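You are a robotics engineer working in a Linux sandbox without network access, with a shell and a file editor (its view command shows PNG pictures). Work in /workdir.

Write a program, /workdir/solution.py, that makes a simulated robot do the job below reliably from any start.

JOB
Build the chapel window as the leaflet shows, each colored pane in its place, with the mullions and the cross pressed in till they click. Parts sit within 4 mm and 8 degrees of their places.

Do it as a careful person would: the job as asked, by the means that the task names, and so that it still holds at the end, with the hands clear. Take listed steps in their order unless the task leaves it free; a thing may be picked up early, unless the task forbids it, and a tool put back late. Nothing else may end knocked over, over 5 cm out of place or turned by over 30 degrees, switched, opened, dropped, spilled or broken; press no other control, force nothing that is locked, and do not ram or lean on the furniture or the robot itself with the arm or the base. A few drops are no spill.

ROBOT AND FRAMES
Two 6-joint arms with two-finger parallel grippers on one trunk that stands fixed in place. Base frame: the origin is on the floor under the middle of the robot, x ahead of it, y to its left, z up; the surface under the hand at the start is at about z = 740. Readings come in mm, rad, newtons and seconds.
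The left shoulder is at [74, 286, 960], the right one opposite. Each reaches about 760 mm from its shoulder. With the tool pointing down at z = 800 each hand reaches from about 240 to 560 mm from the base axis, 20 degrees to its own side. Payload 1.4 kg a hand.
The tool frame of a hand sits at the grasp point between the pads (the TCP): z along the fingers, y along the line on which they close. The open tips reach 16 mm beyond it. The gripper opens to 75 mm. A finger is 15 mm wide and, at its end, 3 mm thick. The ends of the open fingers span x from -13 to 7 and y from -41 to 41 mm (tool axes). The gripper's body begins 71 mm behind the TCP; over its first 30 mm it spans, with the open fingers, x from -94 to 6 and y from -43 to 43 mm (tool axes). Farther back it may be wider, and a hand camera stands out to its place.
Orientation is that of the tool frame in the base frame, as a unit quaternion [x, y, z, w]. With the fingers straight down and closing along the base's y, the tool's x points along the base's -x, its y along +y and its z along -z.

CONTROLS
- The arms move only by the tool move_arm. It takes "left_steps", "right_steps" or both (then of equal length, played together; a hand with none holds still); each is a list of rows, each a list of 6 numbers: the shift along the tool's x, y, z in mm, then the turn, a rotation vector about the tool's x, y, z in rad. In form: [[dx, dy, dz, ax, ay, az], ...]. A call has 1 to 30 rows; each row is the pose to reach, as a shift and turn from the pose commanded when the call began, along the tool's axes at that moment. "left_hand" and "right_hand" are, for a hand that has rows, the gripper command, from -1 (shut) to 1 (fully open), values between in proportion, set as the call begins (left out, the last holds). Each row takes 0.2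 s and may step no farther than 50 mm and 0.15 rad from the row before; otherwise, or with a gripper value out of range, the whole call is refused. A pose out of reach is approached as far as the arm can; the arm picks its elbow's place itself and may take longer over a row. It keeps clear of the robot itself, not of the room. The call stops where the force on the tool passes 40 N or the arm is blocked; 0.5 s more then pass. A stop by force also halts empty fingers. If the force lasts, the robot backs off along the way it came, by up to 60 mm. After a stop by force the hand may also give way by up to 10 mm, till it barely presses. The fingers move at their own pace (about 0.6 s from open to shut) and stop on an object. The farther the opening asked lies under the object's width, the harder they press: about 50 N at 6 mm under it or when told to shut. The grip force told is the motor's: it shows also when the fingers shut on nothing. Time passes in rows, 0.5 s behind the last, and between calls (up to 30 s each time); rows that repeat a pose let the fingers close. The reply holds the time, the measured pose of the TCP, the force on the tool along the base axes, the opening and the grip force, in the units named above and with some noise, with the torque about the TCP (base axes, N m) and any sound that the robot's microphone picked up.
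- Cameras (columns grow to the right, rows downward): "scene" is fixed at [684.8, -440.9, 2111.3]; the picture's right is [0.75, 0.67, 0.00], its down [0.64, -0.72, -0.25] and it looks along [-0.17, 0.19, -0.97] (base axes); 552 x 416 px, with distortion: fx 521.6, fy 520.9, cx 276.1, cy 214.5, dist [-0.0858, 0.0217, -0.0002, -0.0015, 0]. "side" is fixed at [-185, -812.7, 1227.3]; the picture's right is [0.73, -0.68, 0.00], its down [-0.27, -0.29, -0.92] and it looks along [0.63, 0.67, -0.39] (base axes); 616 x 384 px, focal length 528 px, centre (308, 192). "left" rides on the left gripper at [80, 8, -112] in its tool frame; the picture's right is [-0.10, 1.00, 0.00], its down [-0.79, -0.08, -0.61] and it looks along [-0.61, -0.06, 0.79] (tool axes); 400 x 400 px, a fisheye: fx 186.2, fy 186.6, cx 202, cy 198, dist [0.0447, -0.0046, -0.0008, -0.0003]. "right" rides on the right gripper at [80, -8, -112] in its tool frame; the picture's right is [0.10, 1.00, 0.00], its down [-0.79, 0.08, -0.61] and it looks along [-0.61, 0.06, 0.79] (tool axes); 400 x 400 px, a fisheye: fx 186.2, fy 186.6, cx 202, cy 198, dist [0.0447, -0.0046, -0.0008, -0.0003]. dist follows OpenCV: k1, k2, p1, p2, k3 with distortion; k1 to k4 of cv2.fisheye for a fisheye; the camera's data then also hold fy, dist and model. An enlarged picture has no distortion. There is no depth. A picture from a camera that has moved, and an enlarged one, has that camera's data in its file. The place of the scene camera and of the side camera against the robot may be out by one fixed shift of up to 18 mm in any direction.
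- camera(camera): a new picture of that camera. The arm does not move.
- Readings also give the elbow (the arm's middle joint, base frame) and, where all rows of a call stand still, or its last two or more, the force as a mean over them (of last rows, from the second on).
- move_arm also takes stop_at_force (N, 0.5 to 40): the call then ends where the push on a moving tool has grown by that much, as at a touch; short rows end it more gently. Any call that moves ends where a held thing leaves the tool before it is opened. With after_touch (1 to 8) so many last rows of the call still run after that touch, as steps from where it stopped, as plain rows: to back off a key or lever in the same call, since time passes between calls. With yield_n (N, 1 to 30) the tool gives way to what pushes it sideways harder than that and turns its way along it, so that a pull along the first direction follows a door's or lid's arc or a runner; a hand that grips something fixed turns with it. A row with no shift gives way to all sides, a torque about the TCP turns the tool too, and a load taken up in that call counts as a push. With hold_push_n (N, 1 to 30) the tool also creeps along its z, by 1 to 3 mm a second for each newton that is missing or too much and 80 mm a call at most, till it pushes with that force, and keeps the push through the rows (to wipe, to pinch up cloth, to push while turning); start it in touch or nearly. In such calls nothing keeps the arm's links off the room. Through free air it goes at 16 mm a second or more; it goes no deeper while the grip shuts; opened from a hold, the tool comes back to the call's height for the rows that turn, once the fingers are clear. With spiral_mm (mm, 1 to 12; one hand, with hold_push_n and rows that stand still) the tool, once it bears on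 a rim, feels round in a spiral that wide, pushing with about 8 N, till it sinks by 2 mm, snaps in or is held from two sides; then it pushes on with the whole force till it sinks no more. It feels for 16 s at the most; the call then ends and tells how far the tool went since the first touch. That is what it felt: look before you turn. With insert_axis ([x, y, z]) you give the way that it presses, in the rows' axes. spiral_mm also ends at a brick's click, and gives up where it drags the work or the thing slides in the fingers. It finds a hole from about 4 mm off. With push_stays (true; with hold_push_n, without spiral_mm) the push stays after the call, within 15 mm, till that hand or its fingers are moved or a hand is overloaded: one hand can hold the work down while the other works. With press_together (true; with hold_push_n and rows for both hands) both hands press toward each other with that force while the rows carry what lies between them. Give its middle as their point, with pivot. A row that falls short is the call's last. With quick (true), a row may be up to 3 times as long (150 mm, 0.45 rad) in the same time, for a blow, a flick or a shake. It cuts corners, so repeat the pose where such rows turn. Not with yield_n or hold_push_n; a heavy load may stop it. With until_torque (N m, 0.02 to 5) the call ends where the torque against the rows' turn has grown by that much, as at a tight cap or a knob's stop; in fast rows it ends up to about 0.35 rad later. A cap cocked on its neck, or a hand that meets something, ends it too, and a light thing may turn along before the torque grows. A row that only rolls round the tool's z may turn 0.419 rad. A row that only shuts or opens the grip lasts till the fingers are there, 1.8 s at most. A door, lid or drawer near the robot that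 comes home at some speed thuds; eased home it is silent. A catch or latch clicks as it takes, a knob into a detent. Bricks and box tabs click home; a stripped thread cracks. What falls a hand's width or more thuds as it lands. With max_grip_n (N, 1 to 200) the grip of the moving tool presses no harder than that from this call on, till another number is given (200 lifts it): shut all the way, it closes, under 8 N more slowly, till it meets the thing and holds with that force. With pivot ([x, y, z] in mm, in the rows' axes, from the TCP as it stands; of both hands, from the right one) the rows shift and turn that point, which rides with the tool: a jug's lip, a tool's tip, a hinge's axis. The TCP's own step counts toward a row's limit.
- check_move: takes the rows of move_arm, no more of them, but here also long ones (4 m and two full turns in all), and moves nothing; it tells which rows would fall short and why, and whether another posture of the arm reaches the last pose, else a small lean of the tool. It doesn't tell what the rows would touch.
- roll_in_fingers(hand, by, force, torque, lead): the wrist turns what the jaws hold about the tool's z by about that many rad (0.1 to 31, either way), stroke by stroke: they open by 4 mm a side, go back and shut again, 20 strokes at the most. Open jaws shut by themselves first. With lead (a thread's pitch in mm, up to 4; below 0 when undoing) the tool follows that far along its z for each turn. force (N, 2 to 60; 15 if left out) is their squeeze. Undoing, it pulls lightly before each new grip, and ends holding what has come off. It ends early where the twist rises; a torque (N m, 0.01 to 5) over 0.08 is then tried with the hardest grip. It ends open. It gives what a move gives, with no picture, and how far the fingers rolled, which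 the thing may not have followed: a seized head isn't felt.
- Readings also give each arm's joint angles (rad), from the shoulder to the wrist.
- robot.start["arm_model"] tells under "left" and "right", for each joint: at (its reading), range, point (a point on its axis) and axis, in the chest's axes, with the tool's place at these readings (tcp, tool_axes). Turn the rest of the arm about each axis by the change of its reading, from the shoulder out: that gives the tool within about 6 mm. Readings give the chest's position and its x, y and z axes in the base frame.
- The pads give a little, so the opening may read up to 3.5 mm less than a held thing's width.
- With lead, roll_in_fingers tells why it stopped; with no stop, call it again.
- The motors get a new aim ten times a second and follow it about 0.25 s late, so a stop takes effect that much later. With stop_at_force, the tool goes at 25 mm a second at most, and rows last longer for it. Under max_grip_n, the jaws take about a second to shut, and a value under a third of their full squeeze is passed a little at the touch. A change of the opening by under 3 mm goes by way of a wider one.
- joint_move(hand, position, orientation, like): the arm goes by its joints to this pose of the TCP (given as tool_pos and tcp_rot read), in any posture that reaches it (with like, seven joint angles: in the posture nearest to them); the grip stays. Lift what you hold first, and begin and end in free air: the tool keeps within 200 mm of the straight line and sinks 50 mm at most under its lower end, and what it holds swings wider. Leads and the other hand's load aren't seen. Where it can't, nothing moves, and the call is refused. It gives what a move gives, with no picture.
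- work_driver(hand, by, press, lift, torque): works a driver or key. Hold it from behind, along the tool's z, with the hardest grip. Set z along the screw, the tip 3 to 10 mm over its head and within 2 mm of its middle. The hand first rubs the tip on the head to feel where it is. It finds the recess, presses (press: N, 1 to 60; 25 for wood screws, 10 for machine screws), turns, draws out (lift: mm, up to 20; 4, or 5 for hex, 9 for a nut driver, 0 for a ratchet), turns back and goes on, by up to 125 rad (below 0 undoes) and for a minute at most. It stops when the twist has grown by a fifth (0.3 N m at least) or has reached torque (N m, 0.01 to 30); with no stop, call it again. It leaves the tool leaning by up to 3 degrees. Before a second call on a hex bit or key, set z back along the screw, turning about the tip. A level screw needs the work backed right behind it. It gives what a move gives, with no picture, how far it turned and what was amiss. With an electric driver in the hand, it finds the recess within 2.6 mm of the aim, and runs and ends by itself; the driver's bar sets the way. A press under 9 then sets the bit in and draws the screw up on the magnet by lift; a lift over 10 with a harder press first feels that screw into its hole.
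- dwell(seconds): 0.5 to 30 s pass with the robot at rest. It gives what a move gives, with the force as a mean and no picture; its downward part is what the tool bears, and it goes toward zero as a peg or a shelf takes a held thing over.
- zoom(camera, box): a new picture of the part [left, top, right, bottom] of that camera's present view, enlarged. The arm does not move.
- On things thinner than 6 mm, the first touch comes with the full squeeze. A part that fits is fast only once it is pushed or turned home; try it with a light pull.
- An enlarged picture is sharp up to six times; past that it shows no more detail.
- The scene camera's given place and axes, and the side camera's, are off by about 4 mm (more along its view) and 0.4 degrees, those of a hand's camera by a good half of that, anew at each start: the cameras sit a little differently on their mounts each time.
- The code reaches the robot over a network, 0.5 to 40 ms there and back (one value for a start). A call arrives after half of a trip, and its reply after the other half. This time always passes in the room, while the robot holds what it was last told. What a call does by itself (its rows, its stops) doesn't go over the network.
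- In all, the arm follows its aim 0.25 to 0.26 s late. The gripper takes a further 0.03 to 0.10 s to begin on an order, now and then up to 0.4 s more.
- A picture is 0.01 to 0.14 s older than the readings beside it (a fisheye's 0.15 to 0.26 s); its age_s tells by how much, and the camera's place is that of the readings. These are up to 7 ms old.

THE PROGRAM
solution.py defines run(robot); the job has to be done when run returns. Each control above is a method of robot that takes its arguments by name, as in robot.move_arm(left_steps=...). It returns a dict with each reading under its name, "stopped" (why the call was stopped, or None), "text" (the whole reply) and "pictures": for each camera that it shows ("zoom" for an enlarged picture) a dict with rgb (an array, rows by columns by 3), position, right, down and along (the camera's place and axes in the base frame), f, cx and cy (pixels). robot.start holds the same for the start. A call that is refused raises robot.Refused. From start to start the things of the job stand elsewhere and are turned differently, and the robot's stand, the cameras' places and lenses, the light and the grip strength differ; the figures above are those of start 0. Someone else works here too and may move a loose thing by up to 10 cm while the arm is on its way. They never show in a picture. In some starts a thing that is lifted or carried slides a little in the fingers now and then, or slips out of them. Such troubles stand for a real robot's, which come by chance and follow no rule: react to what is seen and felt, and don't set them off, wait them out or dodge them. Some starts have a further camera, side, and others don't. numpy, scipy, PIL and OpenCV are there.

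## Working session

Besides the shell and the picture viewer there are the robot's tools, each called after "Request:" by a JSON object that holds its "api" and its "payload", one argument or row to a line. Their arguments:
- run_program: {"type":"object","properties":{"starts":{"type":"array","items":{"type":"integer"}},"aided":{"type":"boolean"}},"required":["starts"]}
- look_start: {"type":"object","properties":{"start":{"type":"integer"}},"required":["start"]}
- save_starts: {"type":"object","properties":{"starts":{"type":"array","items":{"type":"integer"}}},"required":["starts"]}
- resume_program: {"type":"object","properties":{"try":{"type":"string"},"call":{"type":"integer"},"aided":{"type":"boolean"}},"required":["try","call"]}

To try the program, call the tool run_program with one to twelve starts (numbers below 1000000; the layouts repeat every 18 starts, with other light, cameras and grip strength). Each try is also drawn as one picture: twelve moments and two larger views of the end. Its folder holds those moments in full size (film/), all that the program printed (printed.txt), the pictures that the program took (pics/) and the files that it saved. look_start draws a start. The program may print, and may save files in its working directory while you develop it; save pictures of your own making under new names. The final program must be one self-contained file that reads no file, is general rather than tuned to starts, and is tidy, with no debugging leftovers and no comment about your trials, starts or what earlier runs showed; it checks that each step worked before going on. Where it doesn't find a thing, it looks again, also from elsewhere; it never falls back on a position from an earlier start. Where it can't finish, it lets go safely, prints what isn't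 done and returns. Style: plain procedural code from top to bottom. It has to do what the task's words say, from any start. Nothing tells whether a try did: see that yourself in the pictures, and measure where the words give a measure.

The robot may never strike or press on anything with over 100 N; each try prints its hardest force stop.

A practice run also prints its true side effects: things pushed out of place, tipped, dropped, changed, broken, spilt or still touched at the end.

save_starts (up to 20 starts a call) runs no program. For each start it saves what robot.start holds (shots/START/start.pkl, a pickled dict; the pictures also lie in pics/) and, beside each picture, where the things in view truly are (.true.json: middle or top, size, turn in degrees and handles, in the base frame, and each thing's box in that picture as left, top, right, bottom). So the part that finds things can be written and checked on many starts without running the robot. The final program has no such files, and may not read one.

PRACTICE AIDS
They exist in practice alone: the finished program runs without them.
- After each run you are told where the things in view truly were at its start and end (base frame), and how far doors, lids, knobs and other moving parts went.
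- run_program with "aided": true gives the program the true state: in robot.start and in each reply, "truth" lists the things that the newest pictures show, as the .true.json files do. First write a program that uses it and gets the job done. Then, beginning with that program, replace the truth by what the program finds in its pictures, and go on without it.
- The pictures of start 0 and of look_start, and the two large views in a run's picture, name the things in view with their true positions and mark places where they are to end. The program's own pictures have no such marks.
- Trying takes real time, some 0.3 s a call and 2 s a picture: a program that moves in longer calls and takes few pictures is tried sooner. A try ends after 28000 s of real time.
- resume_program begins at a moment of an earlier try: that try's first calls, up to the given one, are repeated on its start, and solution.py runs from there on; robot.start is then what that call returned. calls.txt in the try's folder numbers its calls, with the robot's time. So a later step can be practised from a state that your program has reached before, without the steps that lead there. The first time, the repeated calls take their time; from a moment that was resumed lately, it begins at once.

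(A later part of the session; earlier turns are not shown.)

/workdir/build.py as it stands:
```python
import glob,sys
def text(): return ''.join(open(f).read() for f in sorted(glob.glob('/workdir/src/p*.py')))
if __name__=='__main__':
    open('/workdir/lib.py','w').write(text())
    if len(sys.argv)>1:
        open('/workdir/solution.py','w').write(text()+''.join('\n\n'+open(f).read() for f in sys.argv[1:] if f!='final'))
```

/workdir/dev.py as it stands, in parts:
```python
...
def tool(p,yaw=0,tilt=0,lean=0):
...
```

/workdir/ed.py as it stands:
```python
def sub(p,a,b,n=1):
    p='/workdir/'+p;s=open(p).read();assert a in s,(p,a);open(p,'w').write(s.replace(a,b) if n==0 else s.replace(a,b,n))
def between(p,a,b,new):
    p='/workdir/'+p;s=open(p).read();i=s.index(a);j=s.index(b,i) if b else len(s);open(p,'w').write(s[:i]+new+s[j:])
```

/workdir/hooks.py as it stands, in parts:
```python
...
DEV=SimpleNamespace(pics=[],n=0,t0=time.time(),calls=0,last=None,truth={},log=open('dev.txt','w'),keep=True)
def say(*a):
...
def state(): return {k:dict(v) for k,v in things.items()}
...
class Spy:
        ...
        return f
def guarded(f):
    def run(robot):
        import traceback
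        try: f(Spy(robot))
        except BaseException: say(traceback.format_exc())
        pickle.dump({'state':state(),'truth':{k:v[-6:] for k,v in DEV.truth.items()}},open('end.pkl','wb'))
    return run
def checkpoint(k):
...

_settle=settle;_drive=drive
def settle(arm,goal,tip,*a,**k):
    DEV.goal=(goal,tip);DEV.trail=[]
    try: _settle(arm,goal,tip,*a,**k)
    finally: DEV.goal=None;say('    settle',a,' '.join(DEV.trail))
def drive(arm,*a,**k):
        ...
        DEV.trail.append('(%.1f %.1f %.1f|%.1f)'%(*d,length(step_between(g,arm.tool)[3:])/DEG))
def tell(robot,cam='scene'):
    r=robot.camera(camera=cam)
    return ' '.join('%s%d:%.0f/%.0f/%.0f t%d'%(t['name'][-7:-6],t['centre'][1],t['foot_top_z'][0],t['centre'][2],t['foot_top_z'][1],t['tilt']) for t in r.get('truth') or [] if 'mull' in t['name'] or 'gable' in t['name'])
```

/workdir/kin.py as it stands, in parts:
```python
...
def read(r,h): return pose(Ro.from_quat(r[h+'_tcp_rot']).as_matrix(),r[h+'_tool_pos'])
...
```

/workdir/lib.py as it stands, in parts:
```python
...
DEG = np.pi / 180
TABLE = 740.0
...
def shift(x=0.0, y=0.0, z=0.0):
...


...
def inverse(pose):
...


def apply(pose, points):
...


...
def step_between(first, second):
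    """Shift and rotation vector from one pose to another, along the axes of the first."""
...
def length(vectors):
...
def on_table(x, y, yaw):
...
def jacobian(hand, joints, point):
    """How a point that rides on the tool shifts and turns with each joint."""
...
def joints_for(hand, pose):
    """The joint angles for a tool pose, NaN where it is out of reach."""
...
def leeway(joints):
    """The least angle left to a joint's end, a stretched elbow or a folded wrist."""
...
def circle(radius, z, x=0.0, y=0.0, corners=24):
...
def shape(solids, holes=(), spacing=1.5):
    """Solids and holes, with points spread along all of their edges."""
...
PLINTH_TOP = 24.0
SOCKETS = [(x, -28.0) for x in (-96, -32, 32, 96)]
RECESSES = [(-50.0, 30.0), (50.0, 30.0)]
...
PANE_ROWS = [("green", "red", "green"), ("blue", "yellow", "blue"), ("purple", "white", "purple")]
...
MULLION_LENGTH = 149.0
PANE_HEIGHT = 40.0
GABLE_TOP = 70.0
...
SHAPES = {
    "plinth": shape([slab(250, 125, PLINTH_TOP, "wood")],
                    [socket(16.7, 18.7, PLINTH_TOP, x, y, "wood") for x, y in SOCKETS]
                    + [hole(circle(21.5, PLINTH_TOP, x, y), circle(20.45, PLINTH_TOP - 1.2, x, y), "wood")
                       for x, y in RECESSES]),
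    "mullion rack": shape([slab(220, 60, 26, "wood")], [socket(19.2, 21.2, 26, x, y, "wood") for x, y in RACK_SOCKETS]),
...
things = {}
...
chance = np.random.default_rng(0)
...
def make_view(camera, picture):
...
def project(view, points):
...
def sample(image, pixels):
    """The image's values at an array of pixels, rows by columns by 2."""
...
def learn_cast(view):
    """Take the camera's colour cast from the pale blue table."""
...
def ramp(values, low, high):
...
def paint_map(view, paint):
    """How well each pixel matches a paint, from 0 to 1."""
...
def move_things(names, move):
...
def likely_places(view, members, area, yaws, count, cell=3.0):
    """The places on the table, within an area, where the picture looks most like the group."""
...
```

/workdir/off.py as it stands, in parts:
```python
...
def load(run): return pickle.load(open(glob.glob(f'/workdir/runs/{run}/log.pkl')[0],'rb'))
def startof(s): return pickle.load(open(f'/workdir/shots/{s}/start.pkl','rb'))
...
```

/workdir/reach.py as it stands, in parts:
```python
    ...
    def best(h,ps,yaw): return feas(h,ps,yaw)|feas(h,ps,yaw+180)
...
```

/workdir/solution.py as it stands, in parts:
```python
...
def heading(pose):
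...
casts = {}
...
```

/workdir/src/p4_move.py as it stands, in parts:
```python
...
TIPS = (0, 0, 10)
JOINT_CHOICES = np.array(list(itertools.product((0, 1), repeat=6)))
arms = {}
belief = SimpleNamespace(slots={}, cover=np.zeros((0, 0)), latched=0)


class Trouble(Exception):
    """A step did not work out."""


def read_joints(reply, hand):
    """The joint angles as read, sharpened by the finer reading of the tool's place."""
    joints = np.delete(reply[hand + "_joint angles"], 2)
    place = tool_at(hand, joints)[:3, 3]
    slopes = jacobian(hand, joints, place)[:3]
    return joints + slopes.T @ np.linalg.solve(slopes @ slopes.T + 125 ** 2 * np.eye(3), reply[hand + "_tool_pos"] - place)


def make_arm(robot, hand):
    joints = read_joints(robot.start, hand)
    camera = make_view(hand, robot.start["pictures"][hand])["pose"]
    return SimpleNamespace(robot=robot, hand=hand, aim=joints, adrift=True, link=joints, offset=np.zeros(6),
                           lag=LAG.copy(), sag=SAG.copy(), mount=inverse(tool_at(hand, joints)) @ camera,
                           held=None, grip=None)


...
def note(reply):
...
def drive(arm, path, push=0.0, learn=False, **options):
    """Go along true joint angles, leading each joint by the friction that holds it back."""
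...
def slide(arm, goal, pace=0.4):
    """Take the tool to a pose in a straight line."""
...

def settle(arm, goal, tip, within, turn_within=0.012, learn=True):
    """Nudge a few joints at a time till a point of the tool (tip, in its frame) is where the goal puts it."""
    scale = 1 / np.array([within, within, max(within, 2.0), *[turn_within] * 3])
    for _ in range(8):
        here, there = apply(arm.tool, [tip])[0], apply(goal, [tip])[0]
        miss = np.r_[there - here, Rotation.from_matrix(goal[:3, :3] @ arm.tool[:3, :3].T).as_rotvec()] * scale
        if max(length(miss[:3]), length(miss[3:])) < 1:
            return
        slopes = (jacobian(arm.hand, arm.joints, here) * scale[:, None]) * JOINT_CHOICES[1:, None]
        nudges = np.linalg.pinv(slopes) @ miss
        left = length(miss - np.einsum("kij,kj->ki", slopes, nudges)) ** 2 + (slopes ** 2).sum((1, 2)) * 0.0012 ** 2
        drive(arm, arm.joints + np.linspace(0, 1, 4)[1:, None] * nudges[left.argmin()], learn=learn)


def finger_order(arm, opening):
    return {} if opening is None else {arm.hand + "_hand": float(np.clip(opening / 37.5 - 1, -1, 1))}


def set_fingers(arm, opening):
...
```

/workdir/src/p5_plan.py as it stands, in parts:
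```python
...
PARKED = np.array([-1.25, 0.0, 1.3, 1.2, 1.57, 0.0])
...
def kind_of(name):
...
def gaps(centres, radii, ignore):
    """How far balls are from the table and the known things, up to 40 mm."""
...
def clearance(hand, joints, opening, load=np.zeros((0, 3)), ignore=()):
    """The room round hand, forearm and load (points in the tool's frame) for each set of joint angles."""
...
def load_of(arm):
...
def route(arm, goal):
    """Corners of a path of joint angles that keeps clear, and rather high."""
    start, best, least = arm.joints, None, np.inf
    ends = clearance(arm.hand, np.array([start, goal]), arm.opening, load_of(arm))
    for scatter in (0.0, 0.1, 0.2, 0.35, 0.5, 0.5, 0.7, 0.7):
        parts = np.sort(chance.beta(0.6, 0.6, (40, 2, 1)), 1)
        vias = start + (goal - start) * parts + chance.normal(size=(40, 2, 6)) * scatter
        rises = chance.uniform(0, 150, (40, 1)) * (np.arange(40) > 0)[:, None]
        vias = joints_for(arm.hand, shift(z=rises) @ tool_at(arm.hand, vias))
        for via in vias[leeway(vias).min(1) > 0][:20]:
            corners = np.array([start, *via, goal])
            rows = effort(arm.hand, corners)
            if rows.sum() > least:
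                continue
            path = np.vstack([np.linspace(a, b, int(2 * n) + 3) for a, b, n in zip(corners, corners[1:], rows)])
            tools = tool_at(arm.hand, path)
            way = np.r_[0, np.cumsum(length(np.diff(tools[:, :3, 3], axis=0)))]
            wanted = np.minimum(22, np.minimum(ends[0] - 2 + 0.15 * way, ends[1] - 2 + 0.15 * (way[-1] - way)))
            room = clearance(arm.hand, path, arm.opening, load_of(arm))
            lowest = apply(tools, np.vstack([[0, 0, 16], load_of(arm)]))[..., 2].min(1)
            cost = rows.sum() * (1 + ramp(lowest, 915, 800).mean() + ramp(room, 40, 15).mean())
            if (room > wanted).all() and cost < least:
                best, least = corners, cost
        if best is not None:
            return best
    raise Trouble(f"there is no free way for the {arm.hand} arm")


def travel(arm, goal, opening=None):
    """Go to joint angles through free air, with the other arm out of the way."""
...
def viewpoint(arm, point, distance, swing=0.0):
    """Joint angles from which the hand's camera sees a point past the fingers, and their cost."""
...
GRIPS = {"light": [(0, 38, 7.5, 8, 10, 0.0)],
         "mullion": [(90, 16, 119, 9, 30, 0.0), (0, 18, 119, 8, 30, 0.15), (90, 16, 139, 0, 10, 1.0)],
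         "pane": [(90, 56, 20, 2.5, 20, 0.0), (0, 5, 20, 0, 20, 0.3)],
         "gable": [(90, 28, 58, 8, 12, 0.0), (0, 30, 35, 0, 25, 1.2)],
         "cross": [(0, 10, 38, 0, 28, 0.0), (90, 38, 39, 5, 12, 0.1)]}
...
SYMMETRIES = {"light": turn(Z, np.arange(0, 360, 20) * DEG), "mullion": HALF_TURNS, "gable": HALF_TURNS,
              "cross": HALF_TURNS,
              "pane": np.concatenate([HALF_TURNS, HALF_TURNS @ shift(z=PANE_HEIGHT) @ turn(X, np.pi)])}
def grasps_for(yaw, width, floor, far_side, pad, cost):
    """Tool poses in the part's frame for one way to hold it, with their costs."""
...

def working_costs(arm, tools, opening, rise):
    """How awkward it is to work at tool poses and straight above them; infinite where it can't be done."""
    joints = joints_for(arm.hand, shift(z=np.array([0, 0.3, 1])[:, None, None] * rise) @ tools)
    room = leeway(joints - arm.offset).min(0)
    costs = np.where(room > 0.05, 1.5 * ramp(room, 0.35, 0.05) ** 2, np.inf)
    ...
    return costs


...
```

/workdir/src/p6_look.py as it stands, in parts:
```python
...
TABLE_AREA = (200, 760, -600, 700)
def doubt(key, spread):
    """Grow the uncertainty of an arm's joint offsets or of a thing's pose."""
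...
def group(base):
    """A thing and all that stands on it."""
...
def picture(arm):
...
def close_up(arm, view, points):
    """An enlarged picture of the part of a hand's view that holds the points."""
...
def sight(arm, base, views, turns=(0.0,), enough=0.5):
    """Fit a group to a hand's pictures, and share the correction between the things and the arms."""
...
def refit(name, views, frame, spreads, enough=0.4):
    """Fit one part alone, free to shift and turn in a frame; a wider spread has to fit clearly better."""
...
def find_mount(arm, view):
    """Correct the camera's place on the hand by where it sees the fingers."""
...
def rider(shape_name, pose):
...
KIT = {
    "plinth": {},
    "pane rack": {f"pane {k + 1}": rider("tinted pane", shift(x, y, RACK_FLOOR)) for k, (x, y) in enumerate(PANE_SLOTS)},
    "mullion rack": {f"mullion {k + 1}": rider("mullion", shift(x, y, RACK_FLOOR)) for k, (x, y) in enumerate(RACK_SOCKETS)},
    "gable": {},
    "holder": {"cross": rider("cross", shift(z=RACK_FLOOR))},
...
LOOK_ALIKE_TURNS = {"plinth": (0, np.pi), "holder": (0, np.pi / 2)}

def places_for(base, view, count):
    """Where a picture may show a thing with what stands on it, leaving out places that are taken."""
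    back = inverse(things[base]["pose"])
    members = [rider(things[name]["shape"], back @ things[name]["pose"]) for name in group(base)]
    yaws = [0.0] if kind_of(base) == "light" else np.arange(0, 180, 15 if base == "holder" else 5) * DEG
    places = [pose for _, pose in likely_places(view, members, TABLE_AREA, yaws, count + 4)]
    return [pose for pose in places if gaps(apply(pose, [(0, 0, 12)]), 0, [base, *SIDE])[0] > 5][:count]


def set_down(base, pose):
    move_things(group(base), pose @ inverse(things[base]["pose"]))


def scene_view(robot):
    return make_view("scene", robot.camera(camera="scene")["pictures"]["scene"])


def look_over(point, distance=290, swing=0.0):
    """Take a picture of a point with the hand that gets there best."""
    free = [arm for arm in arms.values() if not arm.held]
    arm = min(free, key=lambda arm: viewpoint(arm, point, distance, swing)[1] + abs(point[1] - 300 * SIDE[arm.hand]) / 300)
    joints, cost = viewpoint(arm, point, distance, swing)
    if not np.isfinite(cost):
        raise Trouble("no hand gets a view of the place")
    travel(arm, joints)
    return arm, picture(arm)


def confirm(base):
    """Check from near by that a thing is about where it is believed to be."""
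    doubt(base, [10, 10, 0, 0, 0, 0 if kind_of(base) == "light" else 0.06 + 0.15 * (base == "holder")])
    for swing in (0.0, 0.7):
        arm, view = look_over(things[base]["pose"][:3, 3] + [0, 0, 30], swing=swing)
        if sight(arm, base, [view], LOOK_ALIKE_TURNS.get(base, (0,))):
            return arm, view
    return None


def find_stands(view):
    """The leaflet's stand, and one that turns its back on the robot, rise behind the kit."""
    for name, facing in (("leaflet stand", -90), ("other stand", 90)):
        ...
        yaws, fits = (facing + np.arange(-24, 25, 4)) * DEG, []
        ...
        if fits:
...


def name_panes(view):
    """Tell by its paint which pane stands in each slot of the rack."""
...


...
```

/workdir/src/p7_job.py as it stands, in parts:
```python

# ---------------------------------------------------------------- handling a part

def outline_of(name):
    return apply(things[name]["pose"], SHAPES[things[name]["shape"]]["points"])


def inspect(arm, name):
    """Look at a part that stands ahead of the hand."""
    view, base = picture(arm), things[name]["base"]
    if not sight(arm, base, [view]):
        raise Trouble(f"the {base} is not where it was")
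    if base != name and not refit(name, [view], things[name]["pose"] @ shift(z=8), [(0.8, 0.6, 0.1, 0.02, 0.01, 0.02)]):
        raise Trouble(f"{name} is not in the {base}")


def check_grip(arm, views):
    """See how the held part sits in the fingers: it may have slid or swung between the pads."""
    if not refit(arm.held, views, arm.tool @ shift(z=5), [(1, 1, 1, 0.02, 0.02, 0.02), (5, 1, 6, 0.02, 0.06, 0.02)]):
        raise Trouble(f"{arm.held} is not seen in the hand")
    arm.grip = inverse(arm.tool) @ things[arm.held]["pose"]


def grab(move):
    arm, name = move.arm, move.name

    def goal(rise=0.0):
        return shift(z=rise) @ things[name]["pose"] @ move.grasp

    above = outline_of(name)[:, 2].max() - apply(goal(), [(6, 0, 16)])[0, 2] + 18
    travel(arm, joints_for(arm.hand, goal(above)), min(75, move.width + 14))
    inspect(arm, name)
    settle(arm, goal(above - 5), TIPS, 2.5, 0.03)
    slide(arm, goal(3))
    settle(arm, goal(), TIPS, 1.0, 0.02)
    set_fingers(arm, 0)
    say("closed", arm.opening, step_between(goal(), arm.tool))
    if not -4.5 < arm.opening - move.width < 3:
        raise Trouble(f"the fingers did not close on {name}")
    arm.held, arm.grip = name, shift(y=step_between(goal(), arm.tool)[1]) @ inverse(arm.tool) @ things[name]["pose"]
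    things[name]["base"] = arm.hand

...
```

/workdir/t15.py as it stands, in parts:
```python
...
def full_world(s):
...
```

View /workdir/v/a.png

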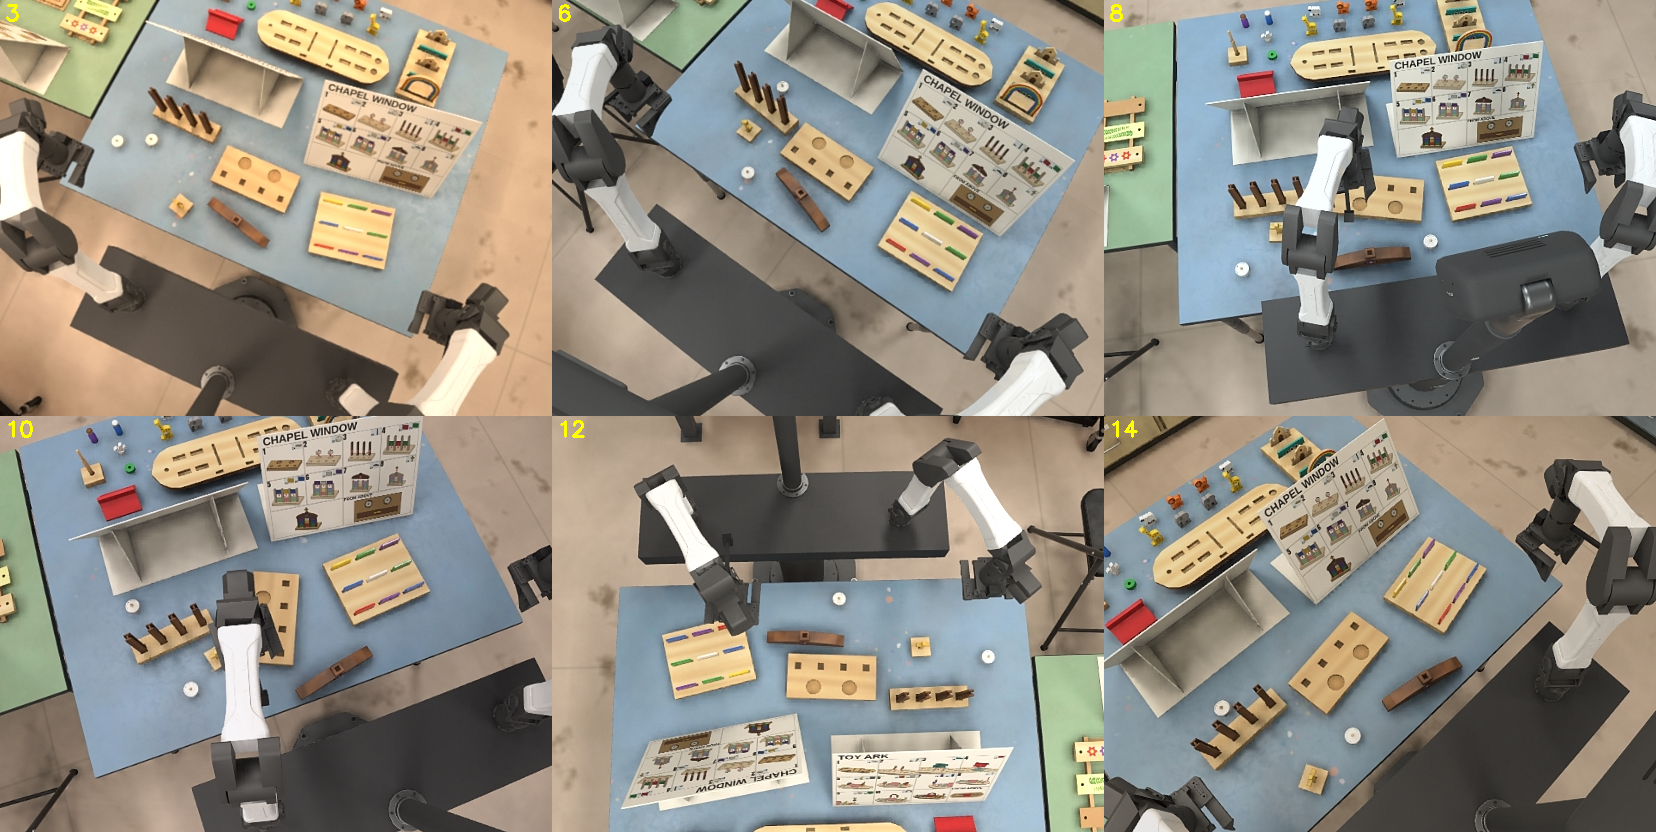

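```bash
cd /workdir && cp -r src src_old6 && python3 - <<'EOF'
from ed import *
# ---- p4
between('src/p4_move.py','class Trouble','def read_joints','''class Trouble(Exception):
    """A step did not work out. It names the thing that has to be looked for again, if any."""

    def __init__(self, message, missing=None):
        super().__init__(message)
        self.missing = missing


''')
sub('src/p4_move.py','held=None, grip=None)','held=None, grip=None, width=0.0)')
between('src/p4_move.py','def settle','def finger_order','''def settle(arm, goal, tip, within, turn_within, lean=(0.0, 0.0)):
    """Nudge a few joints at a time till a point of the tool (tip, in its frame) is where the goal puts it.

    The height matters less: the point may lie a little off along an upright or leaning line.
    """
    weigh = np.diag(1 / np.array([within, within, max(within, 2.0), *[turn_within] * 3]))
    weigh[:2, 2] = -np.array(lean) / within
    for _ in range(10):
        here, there = apply(arm.tool, [tip])[0], apply(goal, [tip])[0]
        miss = weigh @ np.r_[there - here, Rotation.from_matrix(goal[:3, :3] @ arm.tool[:3, :3].T).as_rotvec()]
        if max(length(miss[:3]), length(miss[3:])) < 1:
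            return True
        slopes = weigh @ jacobian(arm.hand, arm.joints, here) * JOINT_CHOICES[1:, None]
        nudges = np.linalg.pinv(slopes) @ miss
        left = length(miss - np.einsum("kij,kj->ki", slopes, nudges)) ** 2 + (slopes ** 2).sum((1, 2)) * 0.0012 ** 2
        drive(arm, arm.joints + np.linspace(0, 1, 4)[1:, None] * nudges[left.argmin()], learn=True)
    return False


def shoulder_lean(arm, point):
    """How far a point goes sideways for each mm that the shoulder alone lifts it."""
    slopes = jacobian(arm.hand, arm.joints, point)[:3, 1]
    return slopes[:2] / slopes[2]


def dip(arm, point, drop, push):
    """Lower a point by the shoulder alone, while friction keeps the other joints still."""
    nudge = -drop / jacobian(arm.hand, arm.joints, point)[2, 1] * np.eye(6)[1]
    drive(arm, arm.joints + np.linspace(0, 1, 5)[1:, None] * nudge, push)


''')
# ---- p5
between('src/p5_plan.py','def working_costs',None,'''def gape(width):
    return min(75, width + 14)


def working_costs(arm, tools, opening, care=1.0):
    """How awkward it is to work at tool poses and straight above them; infinite where it can't be done."""
    joints = joints_for(arm.hand, shift(z=np.array([0, 16, 55])[:, None, None]) @ tools)
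    room = leeway(joints - arm.offset).min(0)
    within = room > 0.05 * care
    costs = np.where(within, 1.5 * ramp(room, 0.35, 0.05) ** 2, np.inf)
    costs[within] += np.where(clearance(arm.hand, joints[:, within], opening).min(0) > 1.2 * care - 1, 0, np.inf)
    return costs


def holds(name, pose):
    """For each arm and grip, the cost of holding a part at a pose, by symmetry and grasp."""
    at_rest, things[name]["pose"] = things[name]["pose"], pose
    poses = pose @ SYMMETRIES[kind_of(name)][:, None]
    costs = {(hand, grip): working_costs(arms[hand], poses @ grasps_for(*grip)[0], gape(grip[1]))
             for hand in SIDE for grip in GRIPS[kind_of(name)]}
    things[name]["pose"] = at_rest
    return costs


def cheapest(moves):
    return min(moves, key=lambda move: move.cost, default=SimpleNamespace(cost=np.inf))


def best_move(name, taking, leaving, place):
    """The best arm and grasp that do both for taking a part and for leaving it."""
    moves = []
    for hand, grip in taking:
        grasps, costs = grasps_for(*grip)
        costs = costs + taking[hand, grip].min(0) + leaving[hand, grip].min(0)
        k = costs.argmin()
        moves.append(SimpleNamespace(cost=costs[k] + 0.5 * belief.tried.count((name, hand, grip)), name=name,
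                                     arm=arms[hand], grip=grip, place=place,
                                     grasp=SYMMETRIES[kind_of(name)][taking[hand, grip][:, k].argmin()] @ grasps[k]))
    return cheapest(moves)


def make_place(shape_name, pose, on=None, entry=0.0, release=0.0, span=30.0, catch=False):
    """Where a part goes: how far above its seat it enters and is let go, and how wide the mouth is."""
    return SimpleNamespace(shape=shape_name, pose=pose, on=on, entry=entry, release=release, span=span,
                           catch=catch, part=None)


def place_pose(place, rise=0.0):
    return shift(z=rise) @ (things[place.on]["pose"] if place.on else np.eye(4)) @ place.pose


def direct_move(name, place):
    return best_move(name, holds(name, things[name]["pose"]), holds(name, place_pose(place, place.release)), place)


def free_spots(name, away_from=()):
    """Places on the bare table where a part can be stood for a while."""
    view, shape_name = scene_view(), things[name]["shape"]
    half = abs(SHAPES[shape_name]["points"][:, :2]).max(0) + 28
    probes = [(x * half[0], y * half[1], 0) for x in np.linspace(-1, 1, 9) for y in np.linspace(-1, 1, 5)]
    poses = on_table(*chance.uniform((250, -520, 0), (640, 560, np.pi), (1500, 3)).T)
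    bare = (sample(paint_map(view, "table"), project(view, apply(poses, probes))) > 0.3).mean(1) > 0.95
    bare &= gaps(apply(poses @ shift(z=12), probes), 0, [name, *SIDE]).min(1) > 3
    for point in away_from:
        bare &= length(poses[:, :2, 3] - point[:2]) > 200
    return [make_place(shape_name, pose) for pose in poses[bare][:150]]


def move_by_table(names, place, away_from=()):
    """The first of two moves that take one of some like parts to a place, with a new grasp in between."""
    taking = {name: holds(name, things[name]["pose"]) for name in names}
    leaving, moves = holds(names[0], place_pose(place, place.release)), []
    for spot in free_spots(names[0], away_from):
        between = holds(names[0], spot.pose)
        moves.append(cheapest(best_move(name, taking[name], between, spot) for name in names))
        moves[-1].cost += 1.5 + best_move(names[0], between, leaving, place).cost
    return cheapest(moves)


def in_the_way(name, place, others):
    """The fewest of some other parts without which a part can be taken to a place."""
    for count in range(1, len(others) + 1):
        costs = {}
        for gone in itertools.combinations(others, count):
            move_things(gone, shift(z=-500))
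            costs[gone] = direct_move(name, place).cost
            move_things(gone, shift(z=500))
        if min(costs.values()) < 3:
            return min(costs, key=costs.get)
    return ()
''')
sub('src/p4_move.py','latched=0)','latched=0, tried=[], reseated=[], lost=[])')
sub('src/p5_plan.py','''    for scatter in (0.0, 0.1, 0.2, 0.35, 0.5, 0.5, 0.7, 0.7):
''','''    for margin, scatter in itertools.product((1.0, 0.6, 0.2), (0.0, 0.1, 0.2, 0.35, 0.5, 0.7)):
''')
sub('src/p5_plan.py','''            wanted = np.minimum(22, np.minimum(ends[0] - 2 + 0.15 * way, ends[1] - 2 + 0.15 * (way[-1] - way)))
''','''            wanted = np.minimum(ends[0] + 0.15 * margin * way, ends[1] + 0.15 * margin * (way[-1] - way)) - 2
            wanted = np.minimum(wanted, 8 + 14 * margin)
''')
# ---- p6
between('src/p6_look.py','def places_for','def find_stands','''def places_for(base, view, count):
    """Where a picture may show a thing with what stands on it, leaving out places that are taken."""
    back = inverse(things[base]["pose"])
    members = [rider(things[name]["shape"], back @ things[name]["pose"]) for name in group(base)]
    yaws = [0.0] if kind_of(base) == "light" else np.arange(0, 180, 15 if base == "holder" else 5) * DEG
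    places = [pose for _, pose in likely_places(view, members, TABLE_AREA, yaws, count + 4)]
    return [pose for pose in places if gaps(apply(pose, [(0, 0, 12)]), 0, [base, *SIDE])[0] > 5][:count]


def set_down(base, pose):
    """Believe a group to stand at a pose, and forget what was known of its place."""
    move_things(group(base), pose @ inverse(things[base]["pose"]))
    doubt(base, [0] * 6)
    belief.cover[belief.slots[base]] = belief.cover[:, belief.slots[base]] = 0


def scene_view():
    return make_view("scene", arms["left"].robot.camera(camera="scene")["pictures"]["scene"])


def look_over(point, distance=290, swing=0.0):
    """Take a picture of a point with the hand that gets there best."""
    free = [arm for arm in arms.values() if not arm.held]
    arm = min(free, key=lambda arm: viewpoint(arm, point, distance, swing)[1] + abs(point[1] - 300 * SIDE[arm.hand]) / 300)
    joints, cost = viewpoint(arm, point, distance, swing)
    if not np.isfinite(cost):
        raise Trouble("no hand gets a view of the place")
    travel(arm, joints)
    return arm, picture(arm)


def confirm(base):
    """Check from near by that a thing is about where it is believed to be."""
    doubt(base, [10, 10, 0, 0, 0, 0 if kind_of(base) == "light" else 0.06 + 0.15 * (base == "holder")])
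    for swing in (0.0, 0.7):
        arm, view = look_over(things[base]["pose"][:3, 3] + [0, 0, 30], swing=swing)
        if sight(arm, base, [view], LOOK_ALIKE_TURNS.get(base, (0,))):
            return True
    return False


def search_views(near):
    """Pictures of the table: from above with the arms parked, and then from the hands."""
    for arm in arms.values():
        travel(arm, PARKED)
    yield scene_view()
    points = [np.array([x, y, TABLE]) for x in (330, 560) for y in (-330, -110, 110, 330)]
    for point in sorted(points, key=lambda point: length(point - near)):
        yield look_over(point, 330)[1]


def search(base):
    """Look for a thing that is not where it was believed to be."""
    tried = []
    for view in search_views(things[base]["pose"][:3, 3]):
        for pose in places_for(base, view, 2):
            if sum(length(pose[:3, 3] - other) < 25 for other in tried) < 2:
                tried.append(pose[:3, 3])
                set_down(base, pose)
                if confirm(base):
                    return
    raise Trouble(f"the {base} was not found", base)


''')
between('src/p6_look.py','def name_panes',None,'''def name_panes():
    """Tell by its paint which pane stands in each slot of the rack."""
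    paints, names = [paint for row in PANE_ROWS for paint in row], list(KIT["pane rack"])
    probes = [(x, 0, z) for x in range(-22, 23, 4) for z in (28, 33, 38)]
    match = np.zeros((len(paints), len(names)))
    for count, swing in enumerate((0.0, 0.7, -0.7)):
        arm, view = look_over(things["pane rack"]["pose"][:3, 3] + [0, 0, 30], swing=swing)
        if not sight(arm, "pane rack", [view]):
            raise Trouble("the pane rack is not where it was", "pane rack")
        pixels = np.array([project(view, apply(things[name]["pose"], probes)) for name in names])
        match += np.array([sample(paint_map(view, paint), pixels).mean(1) for paint in paints])
        chosen = linear_sum_assignment(-match)
        if np.sort(match[chosen])[1] > 0.35 * (count + 1):
            break
    for k, slot in zip(*chosen):
        things[names[slot]]["shape"] = paints[k] + " pane"


def wake(robot):
    """Set up the models of the arms, and of their cameras."""
    for hand in SIDE:
        arms[hand] = make_arm(robot, hand)
        doubt(hand, [0.02, 0.02, 0.02, 0.04, 0.04, 0.04])
    things["shelf"] = {"shape": "shelf", "pose": np.eye(4), "base": "shelf"}
    note(robot.start)
    for arm in arms.values():
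        view = make_view(arm.hand, robot.start["pictures"][arm.hand])
        learn_cast(view)
        find_mount(arm, view)


def survey():
    """Find the kit: roughly from above, with the arms parked, and then from near by."""
    for arm in arms.values():
        travel(arm, PARKED)
    view = scene_view()
    learn_cast(view)
    find_stands(view)
    for base, riders in KIT.items():
        things[base] = {"shape": base.rstrip(" 12"), "pose": np.eye(4), "base": base}
        things.update({name: dict(part, base=base) for name, part in riders.items()})
        for pose in places_for(base, view, 1):
            set_down(base, pose)
    for base in KIT:
        if things[base]["pose"][2, 3] < TABLE / 2 or not confirm(base):
            set_down(base, shift(z=-500) @ things[base]["pose"])
            belief.lost.append(base)
''')
open('src/p7_job.py','w').write('''

# ---------------------------------------------------------------- handling a part

def outline_of(name):
    return apply(things[name]["pose"], SHAPES[things[name]["shape"]]["points"])


def inspect(arm, name):
    """Look at a part that stands ahead of the hand."""
    view, base = picture(arm), things[name]["base"]
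    if not sight(arm, base, [view]):
        raise Trouble(f"the {base} is not where it was", base)
    if base != name and not refit(name, [view], things[name]["pose"] @ shift(z=8), [(0.8, 0.6, 0.1, 0.02, 0.01, 0.02)]):
        raise Trouble(f"{name} is not in the {base}", name)


def check_grip(arm, views):
    """See how the held part sits in the fingers: it may have slid or swung between the pads."""
    spreads = [(1, 1, 1, 0.02, 0.02, 0.02), (5, 1, 6, 0.02, 0.06, 0.02)]
    if arm.opening < arm.width / 2 or not refit(arm.held, views, arm.tool @ shift(z=5), spreads):
        raise Trouble(f"{arm.held} is not seen in the hand")
    arm.grip = inverse(arm.tool) @ things[arm.held]["pose"]


def grab(move):
    """Shut the fingers on a part."""
    arm, name, width = move.arm, move.name, move.grip[1]

    def goal(rise=0.0):
        return shift(z=rise) @ things[name]["pose"] @ move.grasp

    belief.tried.append((name, arm.hand, move.grip))
    above = outline_of(name)[:, 2].max() - apply(goal(), [(6, 0, 16)])[0, 2] + 18
    travel(arm, joints_for(arm.hand, goal(above)), gape(width))
    inspect(arm, name)
    settle(arm, goal(above - 5), TIPS, 2.5, 0.03)
    slide(arm, goal(3))
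    settle(arm, goal(), TIPS, 1.0, 0.02)
    set_fingers(arm, 0)
    if not max(0.8, width - 4.5) < arm.opening < width + 3:
        set_fingers(arm, gape(width))
        raise Trouble(f"the fingers did not close on {name}", name)
    arm.held, arm.width = name, arm.opening
    arm.grip = shift(y=step_between(goal(), arm.tool)[1]) @ inverse(arm.tool) @ things[name]["pose"]
    things[name]["base"] = arm.hand
    for place in STEPS:
        place.part = None if place.part == name else place.part


def pick(move):
    grab(move)
    slide(move.arm, shift(z=45) @ move.arm.tool)
    check_grip(move.arm, [picture(move.arm)])


def catches_due(*more):
    return sum(place.catch for place in STEPS if place.part or place in more)


def press_home(arm, catches):
    """Push straight down, harder each time, till so many catches have been heard to take."""
    for push in (3, 5, 8):
        drive(arm, [joints_for(arm.hand, shift(z=-1.5) @ arm.tool)], push)
        if belief.latched >= catches:
            break


def press_on_top(arm, name):
    """Press a part home with the shut finger tips."""
    set_fingers(arm, 0)
    corners = np.array([(6, 0, 15.6), (-7.4, 0, 15.6)])
    tip = corners[apply(arm.tool, corners)[:, 2].argmin()]
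    top = apply(things[name]["pose"], [(0, 0, SHAPES[things[name]["shape"]]["points"][:, 2].max())])[0]
    goal = shift(*top - apply(arm.tool, [tip])[0]) @ arm.tool
    for _ in range(3):
        slide(arm, shift(z=6) @ goal)
        settle(arm, shift(z=4) @ goal, tip, 1.0, 0.05)
        slide(arm, goal)
        press_home(arm, catches_due())
        if belief.latched >= catches_due():
            break
    slide(arm, shift(z=25) @ arm.tool)


def let_go(arm, place, twist):
    """Open the fingers, draw back, and check that the part sits in its place."""
    name, arm.held = arm.held, None
    things[name].update(base="plinth" if place.on else name, pose=place_pose(place) @ twist)
    set_fingers(arm, arm.width + 10)
    slide(arm, shift(z=50) @ arm.tool)
    if not place.on:
        set_down(name, things[name]["pose"])
        doubt(name, [2, 2, 0, 0, 0, 0.03])
    elif not is_seated(arm, name):
        raise Trouble(f"{name} does not sit in its place", name)
    place.part = name


def is_seated(arm, name):
    """Look at a part that was just let go: from where the hand is, and then from other sides."""
    for swing in (None, 0.0, 0.7, -0.7):
        arm, view = (arm, picture(arm)) if swing is None else look_over(outline_of(name).mean(0), 230, swing)
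        if not sight(arm, "plinth", [view]):
            continue
        seat, views = things[name]["pose"], [view, close_up(arm, view, outline_of(name))]
        seen = refit(name, views, seat, [(1, 1, 1.5, 0.02, 0.02, 0.02), (2, 2, 6, 0.05, 0.05, 0.03)], 0.5)
        off = abs(outline_of(name) - apply(seat, SHAPES[things[name]["shape"]]["points"]))
        if not seen or off.max() > 3.5 or kind_of(name) in ("pane", "mullion"):
            things[name]["pose"] = seat
        if seen and off.max() < (6 if name == "cross" else 3.5):
            return True
    return False


def put(arm, place):
    """Take the held part to a place, guided by the hand's camera, and leave it there."""
    name, turns = arm.held, SYMMETRIES[kind_of(arm.held)]
    costs = working_costs(arm, place_pose(place, place.release) @ turns @ inverse(arm.grip), arm.width + 10, 0.2)
    if not np.isfinite(costs.min()):
        raise Trouble(f"{name} can't be put there as it is held")
    twist = turns[costs.argmin()]
    foot = apply(inverse(twist), [(0, 0, 0)])

    def goal(rise):
        return place_pose(place, rise) @ twist @ inverse(arm.grip)

    def foot_now():
        return apply(things[name]["pose"], foot)[0]

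    def height():
        return foot_now()[2] - place_pose(place)[2, 3]

    def look():
        view = picture(arm)
        mouth = apply(place_pose(place, place.entry), circle(place.span, 0, corners=8))
        views = [view, close_up(arm, view, np.vstack([mouth, foot_now()]))]
        check_grip(arm, views)
        if not sight(arm, "plinth", views) and place.on:
            raise Trouble("the plinth is not where it was", "plinth")
        if place.on == "gable":
            refit("gable", views, things["gable"]["pose"], [(1.2, 0.6, 0.3, 0.01, 0.002, 0.005)])

    def enter():
        tip = apply(arm.grip, foot)[0]
        if place.release > place.entry:
            return settle(arm, goal(place.release), tip, 0.7, 0.015)
        lean, low = shoulder_lean(arm, foot_now()), max(place.release, place.entry - 7)
        settle(arm, shift(*5 * lean) @ goal(place.entry + 2.5), tip, 0.7, 0.015, lean)
        for push in (0.8, 2.0):
            dip(arm, foot_now(), height() - low, push)
            if height() < low + 2.5:
                return True
        return False

    asides = (-40, 40) if name == "gable" and abs(arm.grip[1, 1]) > 0.7 else (0,)
    hovers = joints_for(arm.hand, goal(place.entry + 25) @ shift(y=np.array(asides)))
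    travel(arm, hovers[leeway(hovers).argmax()])
    look()
    for _ in range(4):
        slide(arm, goal(place.entry + 10))
        look()
        if enter():
            break
    else:
        raise Trouble(f"{name} does not go in")
    if place.catch and not place.release:
        slide(arm, goal(0))
        press_home(arm, catches_due(place))
    let_go(arm, place, twist)
    if place.catch and place.release:
        press_on_top(arm, name)


# ---------------------------------------------------------------- the job

RECESS_DEPTH, SOCKET_DEPTH, GABLE_DEPTH, BOSS_DEPTH = 6.0, 16.0, 11.0, 12.0
MULLION_TOP = PLINTH_TOP - SOCKET_DEPTH + MULLION_LENGTH
WINDOW = SOCKETS[0][1]
STEPS = [
    *(make_place("light", shift(x, y, PLINTH_TOP - RECESS_DEPTH), "plinth", RECESS_DEPTH, span=25) for x, y in RECESSES),
    *(make_place("mullion", shift(x, y, PLINTH_TOP - SOCKET_DEPTH), "plinth", SOCKET_DEPTH, span=25, catch=True)
      for x, y in SOCKETS),
    *(make_place(paint + " pane", shift(x, WINDOW, z), "plinth", MULLION_TOP - z, MULLION_TOP - z + 4, span=42)
      for z, paints in zip(PLINTH_TOP + PANE_HEIGHT * np.arange(3), PANE_ROWS) for x, paint in zip((-64, 0, 64), paints)),
    make_place("gable", shift(0, WINDOW, MULLION_TOP - GABLE_DEPTH), "plinth", GABLE_DEPTH, GABLE_DEPTH + 3, span=110),
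    make_place("cross", shift(z=GABLE_TOP - BOSS_DEPTH), "gable", BOSS_DEPTH, 5.0, span=22, catch=True),
]
MULLION_STEPS, GABLE_STEP = STEPS[2:6], STEPS[-2]


def loose_parts(shape_name):
    placed = [place.part for place in STEPS]
    return [name for name, thing in things.items() if thing["shape"] == shape_name and name not in placed]


def next_move(place):
    """The next move towards filling a place: straight there, by way of the table, or to make room."""
    names = loose_parts(place.shape)
    move = cheapest(direct_move(name, place) for name in names)
    if move.cost > 1.8:
        move = cheapest([move, move_by_table(names, place)])
    for name in names:
        if not np.isfinite(move.cost):
            points = [things[name]["pose"][:3, 3], place_pose(place)[:3, 3]]
            others = list(in_the_way(name, place, [other for other in loose_parts("mullion") if other != name]))
            move = move_by_table(others, MULLION_STEPS[-1], points) if others else move
    if not np.isfinite(move.cost):
        raise Trouble(f"no hand can take a {place.shape} to its place", names[0])
    return move


def set_aside(arm):
    """Stand the held part on the table."""
    spots = free_spots(arm.held)
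    poses = np.array([spot.pose for spot in spots]).reshape(-1, 1, 4, 4) @ SYMMETRIES[kind_of(arm.held)]
    costs = working_costs(arm, poses @ inverse(arm.grip), gape(arm.width)).min(1)
    if not np.isfinite(costs).any():
        raise Trouble(f"there is no spot for {arm.held}")
    put(arm, spots[costs.argmin()])


def secure():
    """A catch has let go or never took: press the likeliest mullion home again, with the gable off."""
    if STEPS[-1].part:
        raise Trouble("a catch is open")
    if GABLE_STEP.part:
        move = move_by_table(["gable"], GABLE_STEP)
        pick(move)
        put(move.arm, move.place)
        return
    last = [place for place in STEPS if place.part][-1]
    place = min((place for place in MULLION_STEPS if place.part),
                key=lambda place: (belief.reseated.count(place.part), abs(place.pose[0, 3] - last.pose[0, 3])))
    belief.reseated.append(place.part)
    if len(belief.reseated) > 8:
        raise Trouble("a catch is open")
    move = direct_move(place.part, place)
    if np.isfinite(move.cost):
        grab(move)
        press_home(move.arm, catches_due(place))
        let_go(move.arm, place, np.eye(4))


def recover(trouble):
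    """Take the hands out of the work, and note what has to be looked for."""
    for arm in arms.values():
        if arm.held and arm.opening < arm.width / 2:
            belief.lost.append(arm.held)
            things[arm.held]["base"], arm.held = arm.held, None
        if clearance(arm.hand, arm.joints, arm.opening, load_of(arm)) < 15:
            slide(arm, shift(z=40) @ arm.tool)
    if trouble.missing and trouble.missing not in belief.lost:
        belief.lost.append(trouble.missing)


def find_again(name):
    search(things[name]["base"])


def take_step(failures):
    """Do the next thing that the job needs; False when there is none left."""
    place = next((place for place in STEPS if not place.part), None)
    carrier = next((arm for arm in arms.values() if arm.held), None)
    if "plinth" not in things:
        survey()
    elif belief.lost:
        find_again(belief.lost[0])
        belief.lost.pop(0)
    elif loose_parts("tinted pane"):
        name_panes()
    elif carrier and things[carrier.held]["shape"] == place.shape and failures % 3:
        put(carrier, place)
    elif carrier:
        set_aside(carrier)
    elif belief.latched < catches_due():
        secure()
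    elif place:
        belief.reseated.clear()
        move = next_move(place)
        pick(move)
        put(move.arm, move.place)
    else:
        return False
    return True


def run(robot):
    wake(robot)
    trouble, failures, done = None, 0, 0
    while failures < 7:
        try:
            if trouble:
                recover(trouble)
            trouble = None
            if not take_step(failures):
                break
        except (Trouble, robot.Refused) as error:
            trouble, failures = error if isinstance(error, Trouble) else Trouble(str(error)), failures + 1
        filled = sum(bool(place.part) for place in STEPS)
        if filled > done:
            done, failures = filled, 0
    for arm in arms.values():
        travel(arm, PARKED)
    if trouble:
        print("Not finished:", trouble)
''')
EOF
cat > t24.py <<'EOF'
exec(open('t15.py').read().split("if __name__")[0])
for s in map(int,sys.argv[1:]):
    full_world(s);out=[];belief.tried.clear()
    for p in STEPS: p.part=None
    V=make_view('scene',startof(s)['pictures']['scene']);V['maps']={'table':np.ones(V['rgb'].shape[:2],np.float32)}
    scene_view=lambda:V
    t=time.time()
    for place in STEPS:
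        o=''
        for _ in range(8):
            try: move=next_move(place)
            except Trouble as e: o+='--';n=loose_parts(place.shape)[0];place.part=n;things[n].update(pose=place_pose(place),base='plinth');break
            o+='%s%s%d/%d(%.1f)'%('' if move.place is place else '['+move.name[0]+move.name[-1]+'@%d,%d]'%tuple(move.place.pose[:2,3]),move.arm.hand[0],move.grip[1],np.arccos(-move.grasp[2,2])/DEG,move.cost)
            things[move.name].update(base='plinth' if move.place.on else move.name,pose=place_pose(move.place));move.place.part=move.name
            if place.part: break
        out.append(o)
    print(s,'%.0fs'%(time.time()-t),' '.join(out),flush=True)
EOF
(python3 t24.py 3 6 8 2 > a.txt 2>&1 &); python3 t24.py 10 9 12 14 1 15; sleep 20; cat a.txt
```

```text
10 72s l38/24(0.0) [m0@298,473]l16/24(2.1)l38/40(0.6) l18/24(0.2) l16/24(1.2) [m3@321,347]l16/24(1.8)l18/24(0.3) [m1@293,177]l16/24(2.3)r16/64(0.7) r56/48(0.5) l5/32(0.6) [p3@398,51]r56/24(2.2)l5/40(0.6) r56/48(0.5) r56/48(0.6) r56/56(0.8) r56/48(0.5) r56/56(0.6) [p5@313,-172]r56/24(2.2)l5/40(0.6) l30/32(1.4) l10/40(0.3)
9 26s l38/24(0.0) l38/24(0.0) l16/56(0.7) l16/40(0.4) l16/32(0.2) l16/24(0.0) r56/32(0.2) [p6@440,-468]r56/7(3.0)r56/40(0.4) [p2@360,-28]r56/7(1.9)l56/32(0.2) r5/48(1.6) r56/40(0.4) [p0@347,-95]r56/7(2.8)l56/32(0.2) r56/32(0.2) l5/48(1.0) [p4@375,-116]r56/7(2.8)l56/32(0.2) l30/56(1.8) l10/56(1.5)
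12 16s l38/24(0.0) l38/24(0.0) l16/24(0.1) l16/24(0.1) l16/32(0.2) l16/32(0.2) [p2@284,107]r56/24(1.6)l56/24(0.0) l5/48(0.8) r5/48(0.9) l5/40(1.6) [p8@262,-45]r56/24(1.6)l56/24(0.1) r56/48(0.5) l5/48(1.7) r56/56(0.8) r56/48(0.5) l28/32(0.2) l38/40(0.4)
14 9s r38/24(0.0) l38/24(0.3) l16/64(0.9) l16/48(0.5) l16/32(0.2) l16/24(0.0) r56/32(0.2) r56/40(0.3) [p3@275,156]r56/24(1.8)l56/32(0.3) r56/32(0.2) r56/40(0.3) r56/48(0.5) r56/32(0.2) r56/40(0.3) r56/48(0.5) l30/48(1.8) l10/56(1.2)
1 9s l38/24(0.0) l38/24(0.0) l16/40(0.3) l16/40(0.3) l16/40(0.3) l16/48(0.5) r56/40(0.4) r5/32(0.9) r5/48(1.2) r56/40(0.4) r5/32(0.9) r5/48(0.9) r56/40(0.4) r5/40(0.7) r5/48(2.0) r30/40(1.5) r10/56(0.6)
15 9s l38/24(0.0) l38/24(0.0) l16/24(0.0) l16/24(0.1) l16/48(0.5) l16/64(1.1) r56/32(0.2) r5/32(1.0) r5/48(1.0) r56/32(0.2) r56/48(0.5) r5/48(0.9) r56/32(0.2) r5/40(0.6) r5/40(1.9) l30/40(1.5) r10/64(0.7)
3 39s l38/24(0.0) l38/24(0.0) l16/32(0.3) l16/40(0.3) l16/40(0.4) l16/48(0.5) [p2@291,159]r56/24(1.6)l56/24(0.0) l56/48(0.5) [p3@299,-40]r56/24(1.7)l56/32(0.2) l56/56(0.7) [p8@394,20]r56/24(1.6)l56/24(0.1) r56/56(0.7) [p4@385,-8]r56/24(1.6)l56/24(0.0) [p7@280,-121]r56/24(1.6)l56/24(0.1) r56/48(1.6) l28/32(0.2) l38/32(0.4)
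6 118s l38/24(0.0) [m2@390,313]l16/32(1.9)[m1@439,547]l16/40(2.0)l38/40(0.6) l16/24(0.0) l16/24(0.0) l16/32(0.2) l16/48(0.5) [p2@316,-108]r56/24(1.6)l56/24(0.1) l56/48(0.6) [p3@373,-95]r56/24(1.8)l56/32(0.2) l56/56(1.1) [p8@262,-45]r56/32(1.8)l56/32(0.2) r56/56(1.5) [p4@310,-134]r56/24(1.6)l56/24(0.1) [p7@297,1]r56/24(1.7)l56/32(0.2) [p5@351,3]r56/24(1.8)l56/32(0.2) l28/32(0.2) l38/40(0.4)
```

```bash
cd /workdir && python3 - <<'EOF'
from ed import *
sub('src/p7_job.py','''def catches_due(*more):
    return sum(place.catch for place in STEPS if place.part or place in more)''','''def catches_due():
    return sum(place.catch for place in STEPS if place.part)''')
sub('src/p7_job.py','catches_due(place)','catches_due() + 1',0)
between('hooks.py','def guarded','_settle=settle','''def checkpoint():
    A={h:{a:b for a,b in vars(x).items() if a!='robot'} for h,x in arms.items()}
    pickle.dump((state(),vars(belief),A,dict(casts),DEV.calls,[p.part for p in STEPS]),open('ck%04d.pkl'%DEV.calls,'wb'))
def resume(robot,path):
    st,b,A,c,DEV.calls,parts=pickle.load(open(path,'rb'));things.update(st);vars(belief).update(b);casts.update(c)
    for h in A: arms[h]=SimpleNamespace(robot=robot,**A[h])
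    for p,n in zip(STEPS,parts): p.part=n
''')
between('hooks.py','def tell',None,'''def tell(robot,cam='scene',keys=('mull','gable')):
    r=robot.camera(camera=cam)
    return ' | '.join('%s %s z%.0f-%.0f y%.0f t%d'%(t['name'][-12:],np.round(t['centre']).astype(int).tolist(),*t['foot_top_z'],t['yaw'],t['tilt']) for t in r.get('truth') or [] if any(k in t['name'] for k in keys))
def wrap(name,before=None,after=None):
    f=globals()[name]
    def g(*a,**k):
        if before: before(*a,**k)
        r=f(*a,**k)
        if after: after(r,*a,**k)
        return r
    globals()[name]=g
def where(arm):
    if not arm.held or not getattr(DEV,'place',None): return ''
    d=inverse(place_pose(DEV.place,DEV.place.entry))@things[arm.held]['pose']
    return '%s tilt %.1f F%s'%(d[:3,3].round(1),np.arccos(min(1,abs(d[2,2])))/DEG,arm.force)
def snapshot(tag):
    for cam in ('scene','left','right'):
        p=DEV.robot.r.camera(camera=cam)['pictures'][cam];DEV.calls+=1;cv2.imwrite('tr_%s_%s.png'%(tag,cam),p['rgb'][:,:,::-1])
wrap('take_step',lambda *a:checkpoint())
wrap('grab',lambda m:say('=====',m.name,things[m.name]['shape'],'->',m.place.on or m.place.pose[:2,3].round(),m.arm.hand,m.grip[1],'tilt %.0f'%(np.arccos(-m.grasp[2,2])/DEG),'cost %.2f'%m.cost),
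     lambda r,m:say('closed',m.arm.opening,step_between(m.grasp,inverse(m.arm.grip))[:3]))
wrap('put',lambda arm,p:setattr(DEV,'place',p),lambda r,arm,p:(setattr(DEV,'place',None),say('PUT',p.part,'latched',belief.latched)))
wrap('dip',lambda arm,*a:say('over',where(arm)),lambda r,arm,*a:say('dip',a[2],where(arm)))
wrap('let_go',lambda arm,*a:say('let go',where(arm)))
wrap('press_home',None,lambda r,arm,c:say('pressed',where(arm),arm.force,belief.latched,'of',c))
wrap('is_seated',None,lambda r,arm,n:say('seated',n,r))
wrap('confirm',None,lambda r,b:say('confirm',b,r,things[b]['pose'][:3,3].round(),'%.0f'%(heading(things[b]['pose'])/DEG)))
def _trouble(t):
    say('TROUBLE',t,'| missing',t.missing,[(a.held,a.opening) for a in arms.values()]);snapshot('%04d'%DEV.calls)
    say('   truth',tell(DEV.robot,keys=('pane','mull','gable','light','plinth','cross')))
wrap('recover',_trouble)
_run=run;_wake=wake;FROM=None
def wake(robot):
    if FROM: resume(robot,'/workdir/runs/%s/ck%04d.pkl'%FROM)
    else: _wake(robot)
def run(robot):
    import traceback
    DEV.robot=Spy(robot)
    try: _run(DEV.robot)
    except BaseException: say(traceback.format_exc())
    say('END latched',belief.latched,'filled',sum(bool(p.part) for p in STEPS),'t',DEV.last.get('t'))
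    pickle.dump({'state':state(),'truth':{k:v[-6:] for k,v in DEV.truth.items()}},open('end.pkl','wb'))
''')
sub('hooks.py','''    try: _settle(arm,goal,tip,*a,**k)
    finally: DEV.goal=None;say('    settle',a,' '.join(DEV.trail))''','''    try: return _settle(arm,goal,tip,*a,**k)
    finally: DEV.goal=None;say('    settle',a[:2],' '.join(DEV.trail))''')
EOF
python3 build.py hooks.py && python3 -m pyflakes solution.py 2>/dev/null | head; python3 -c "import solution" ; rm -f dev.txt
```

```text
(no output)
```

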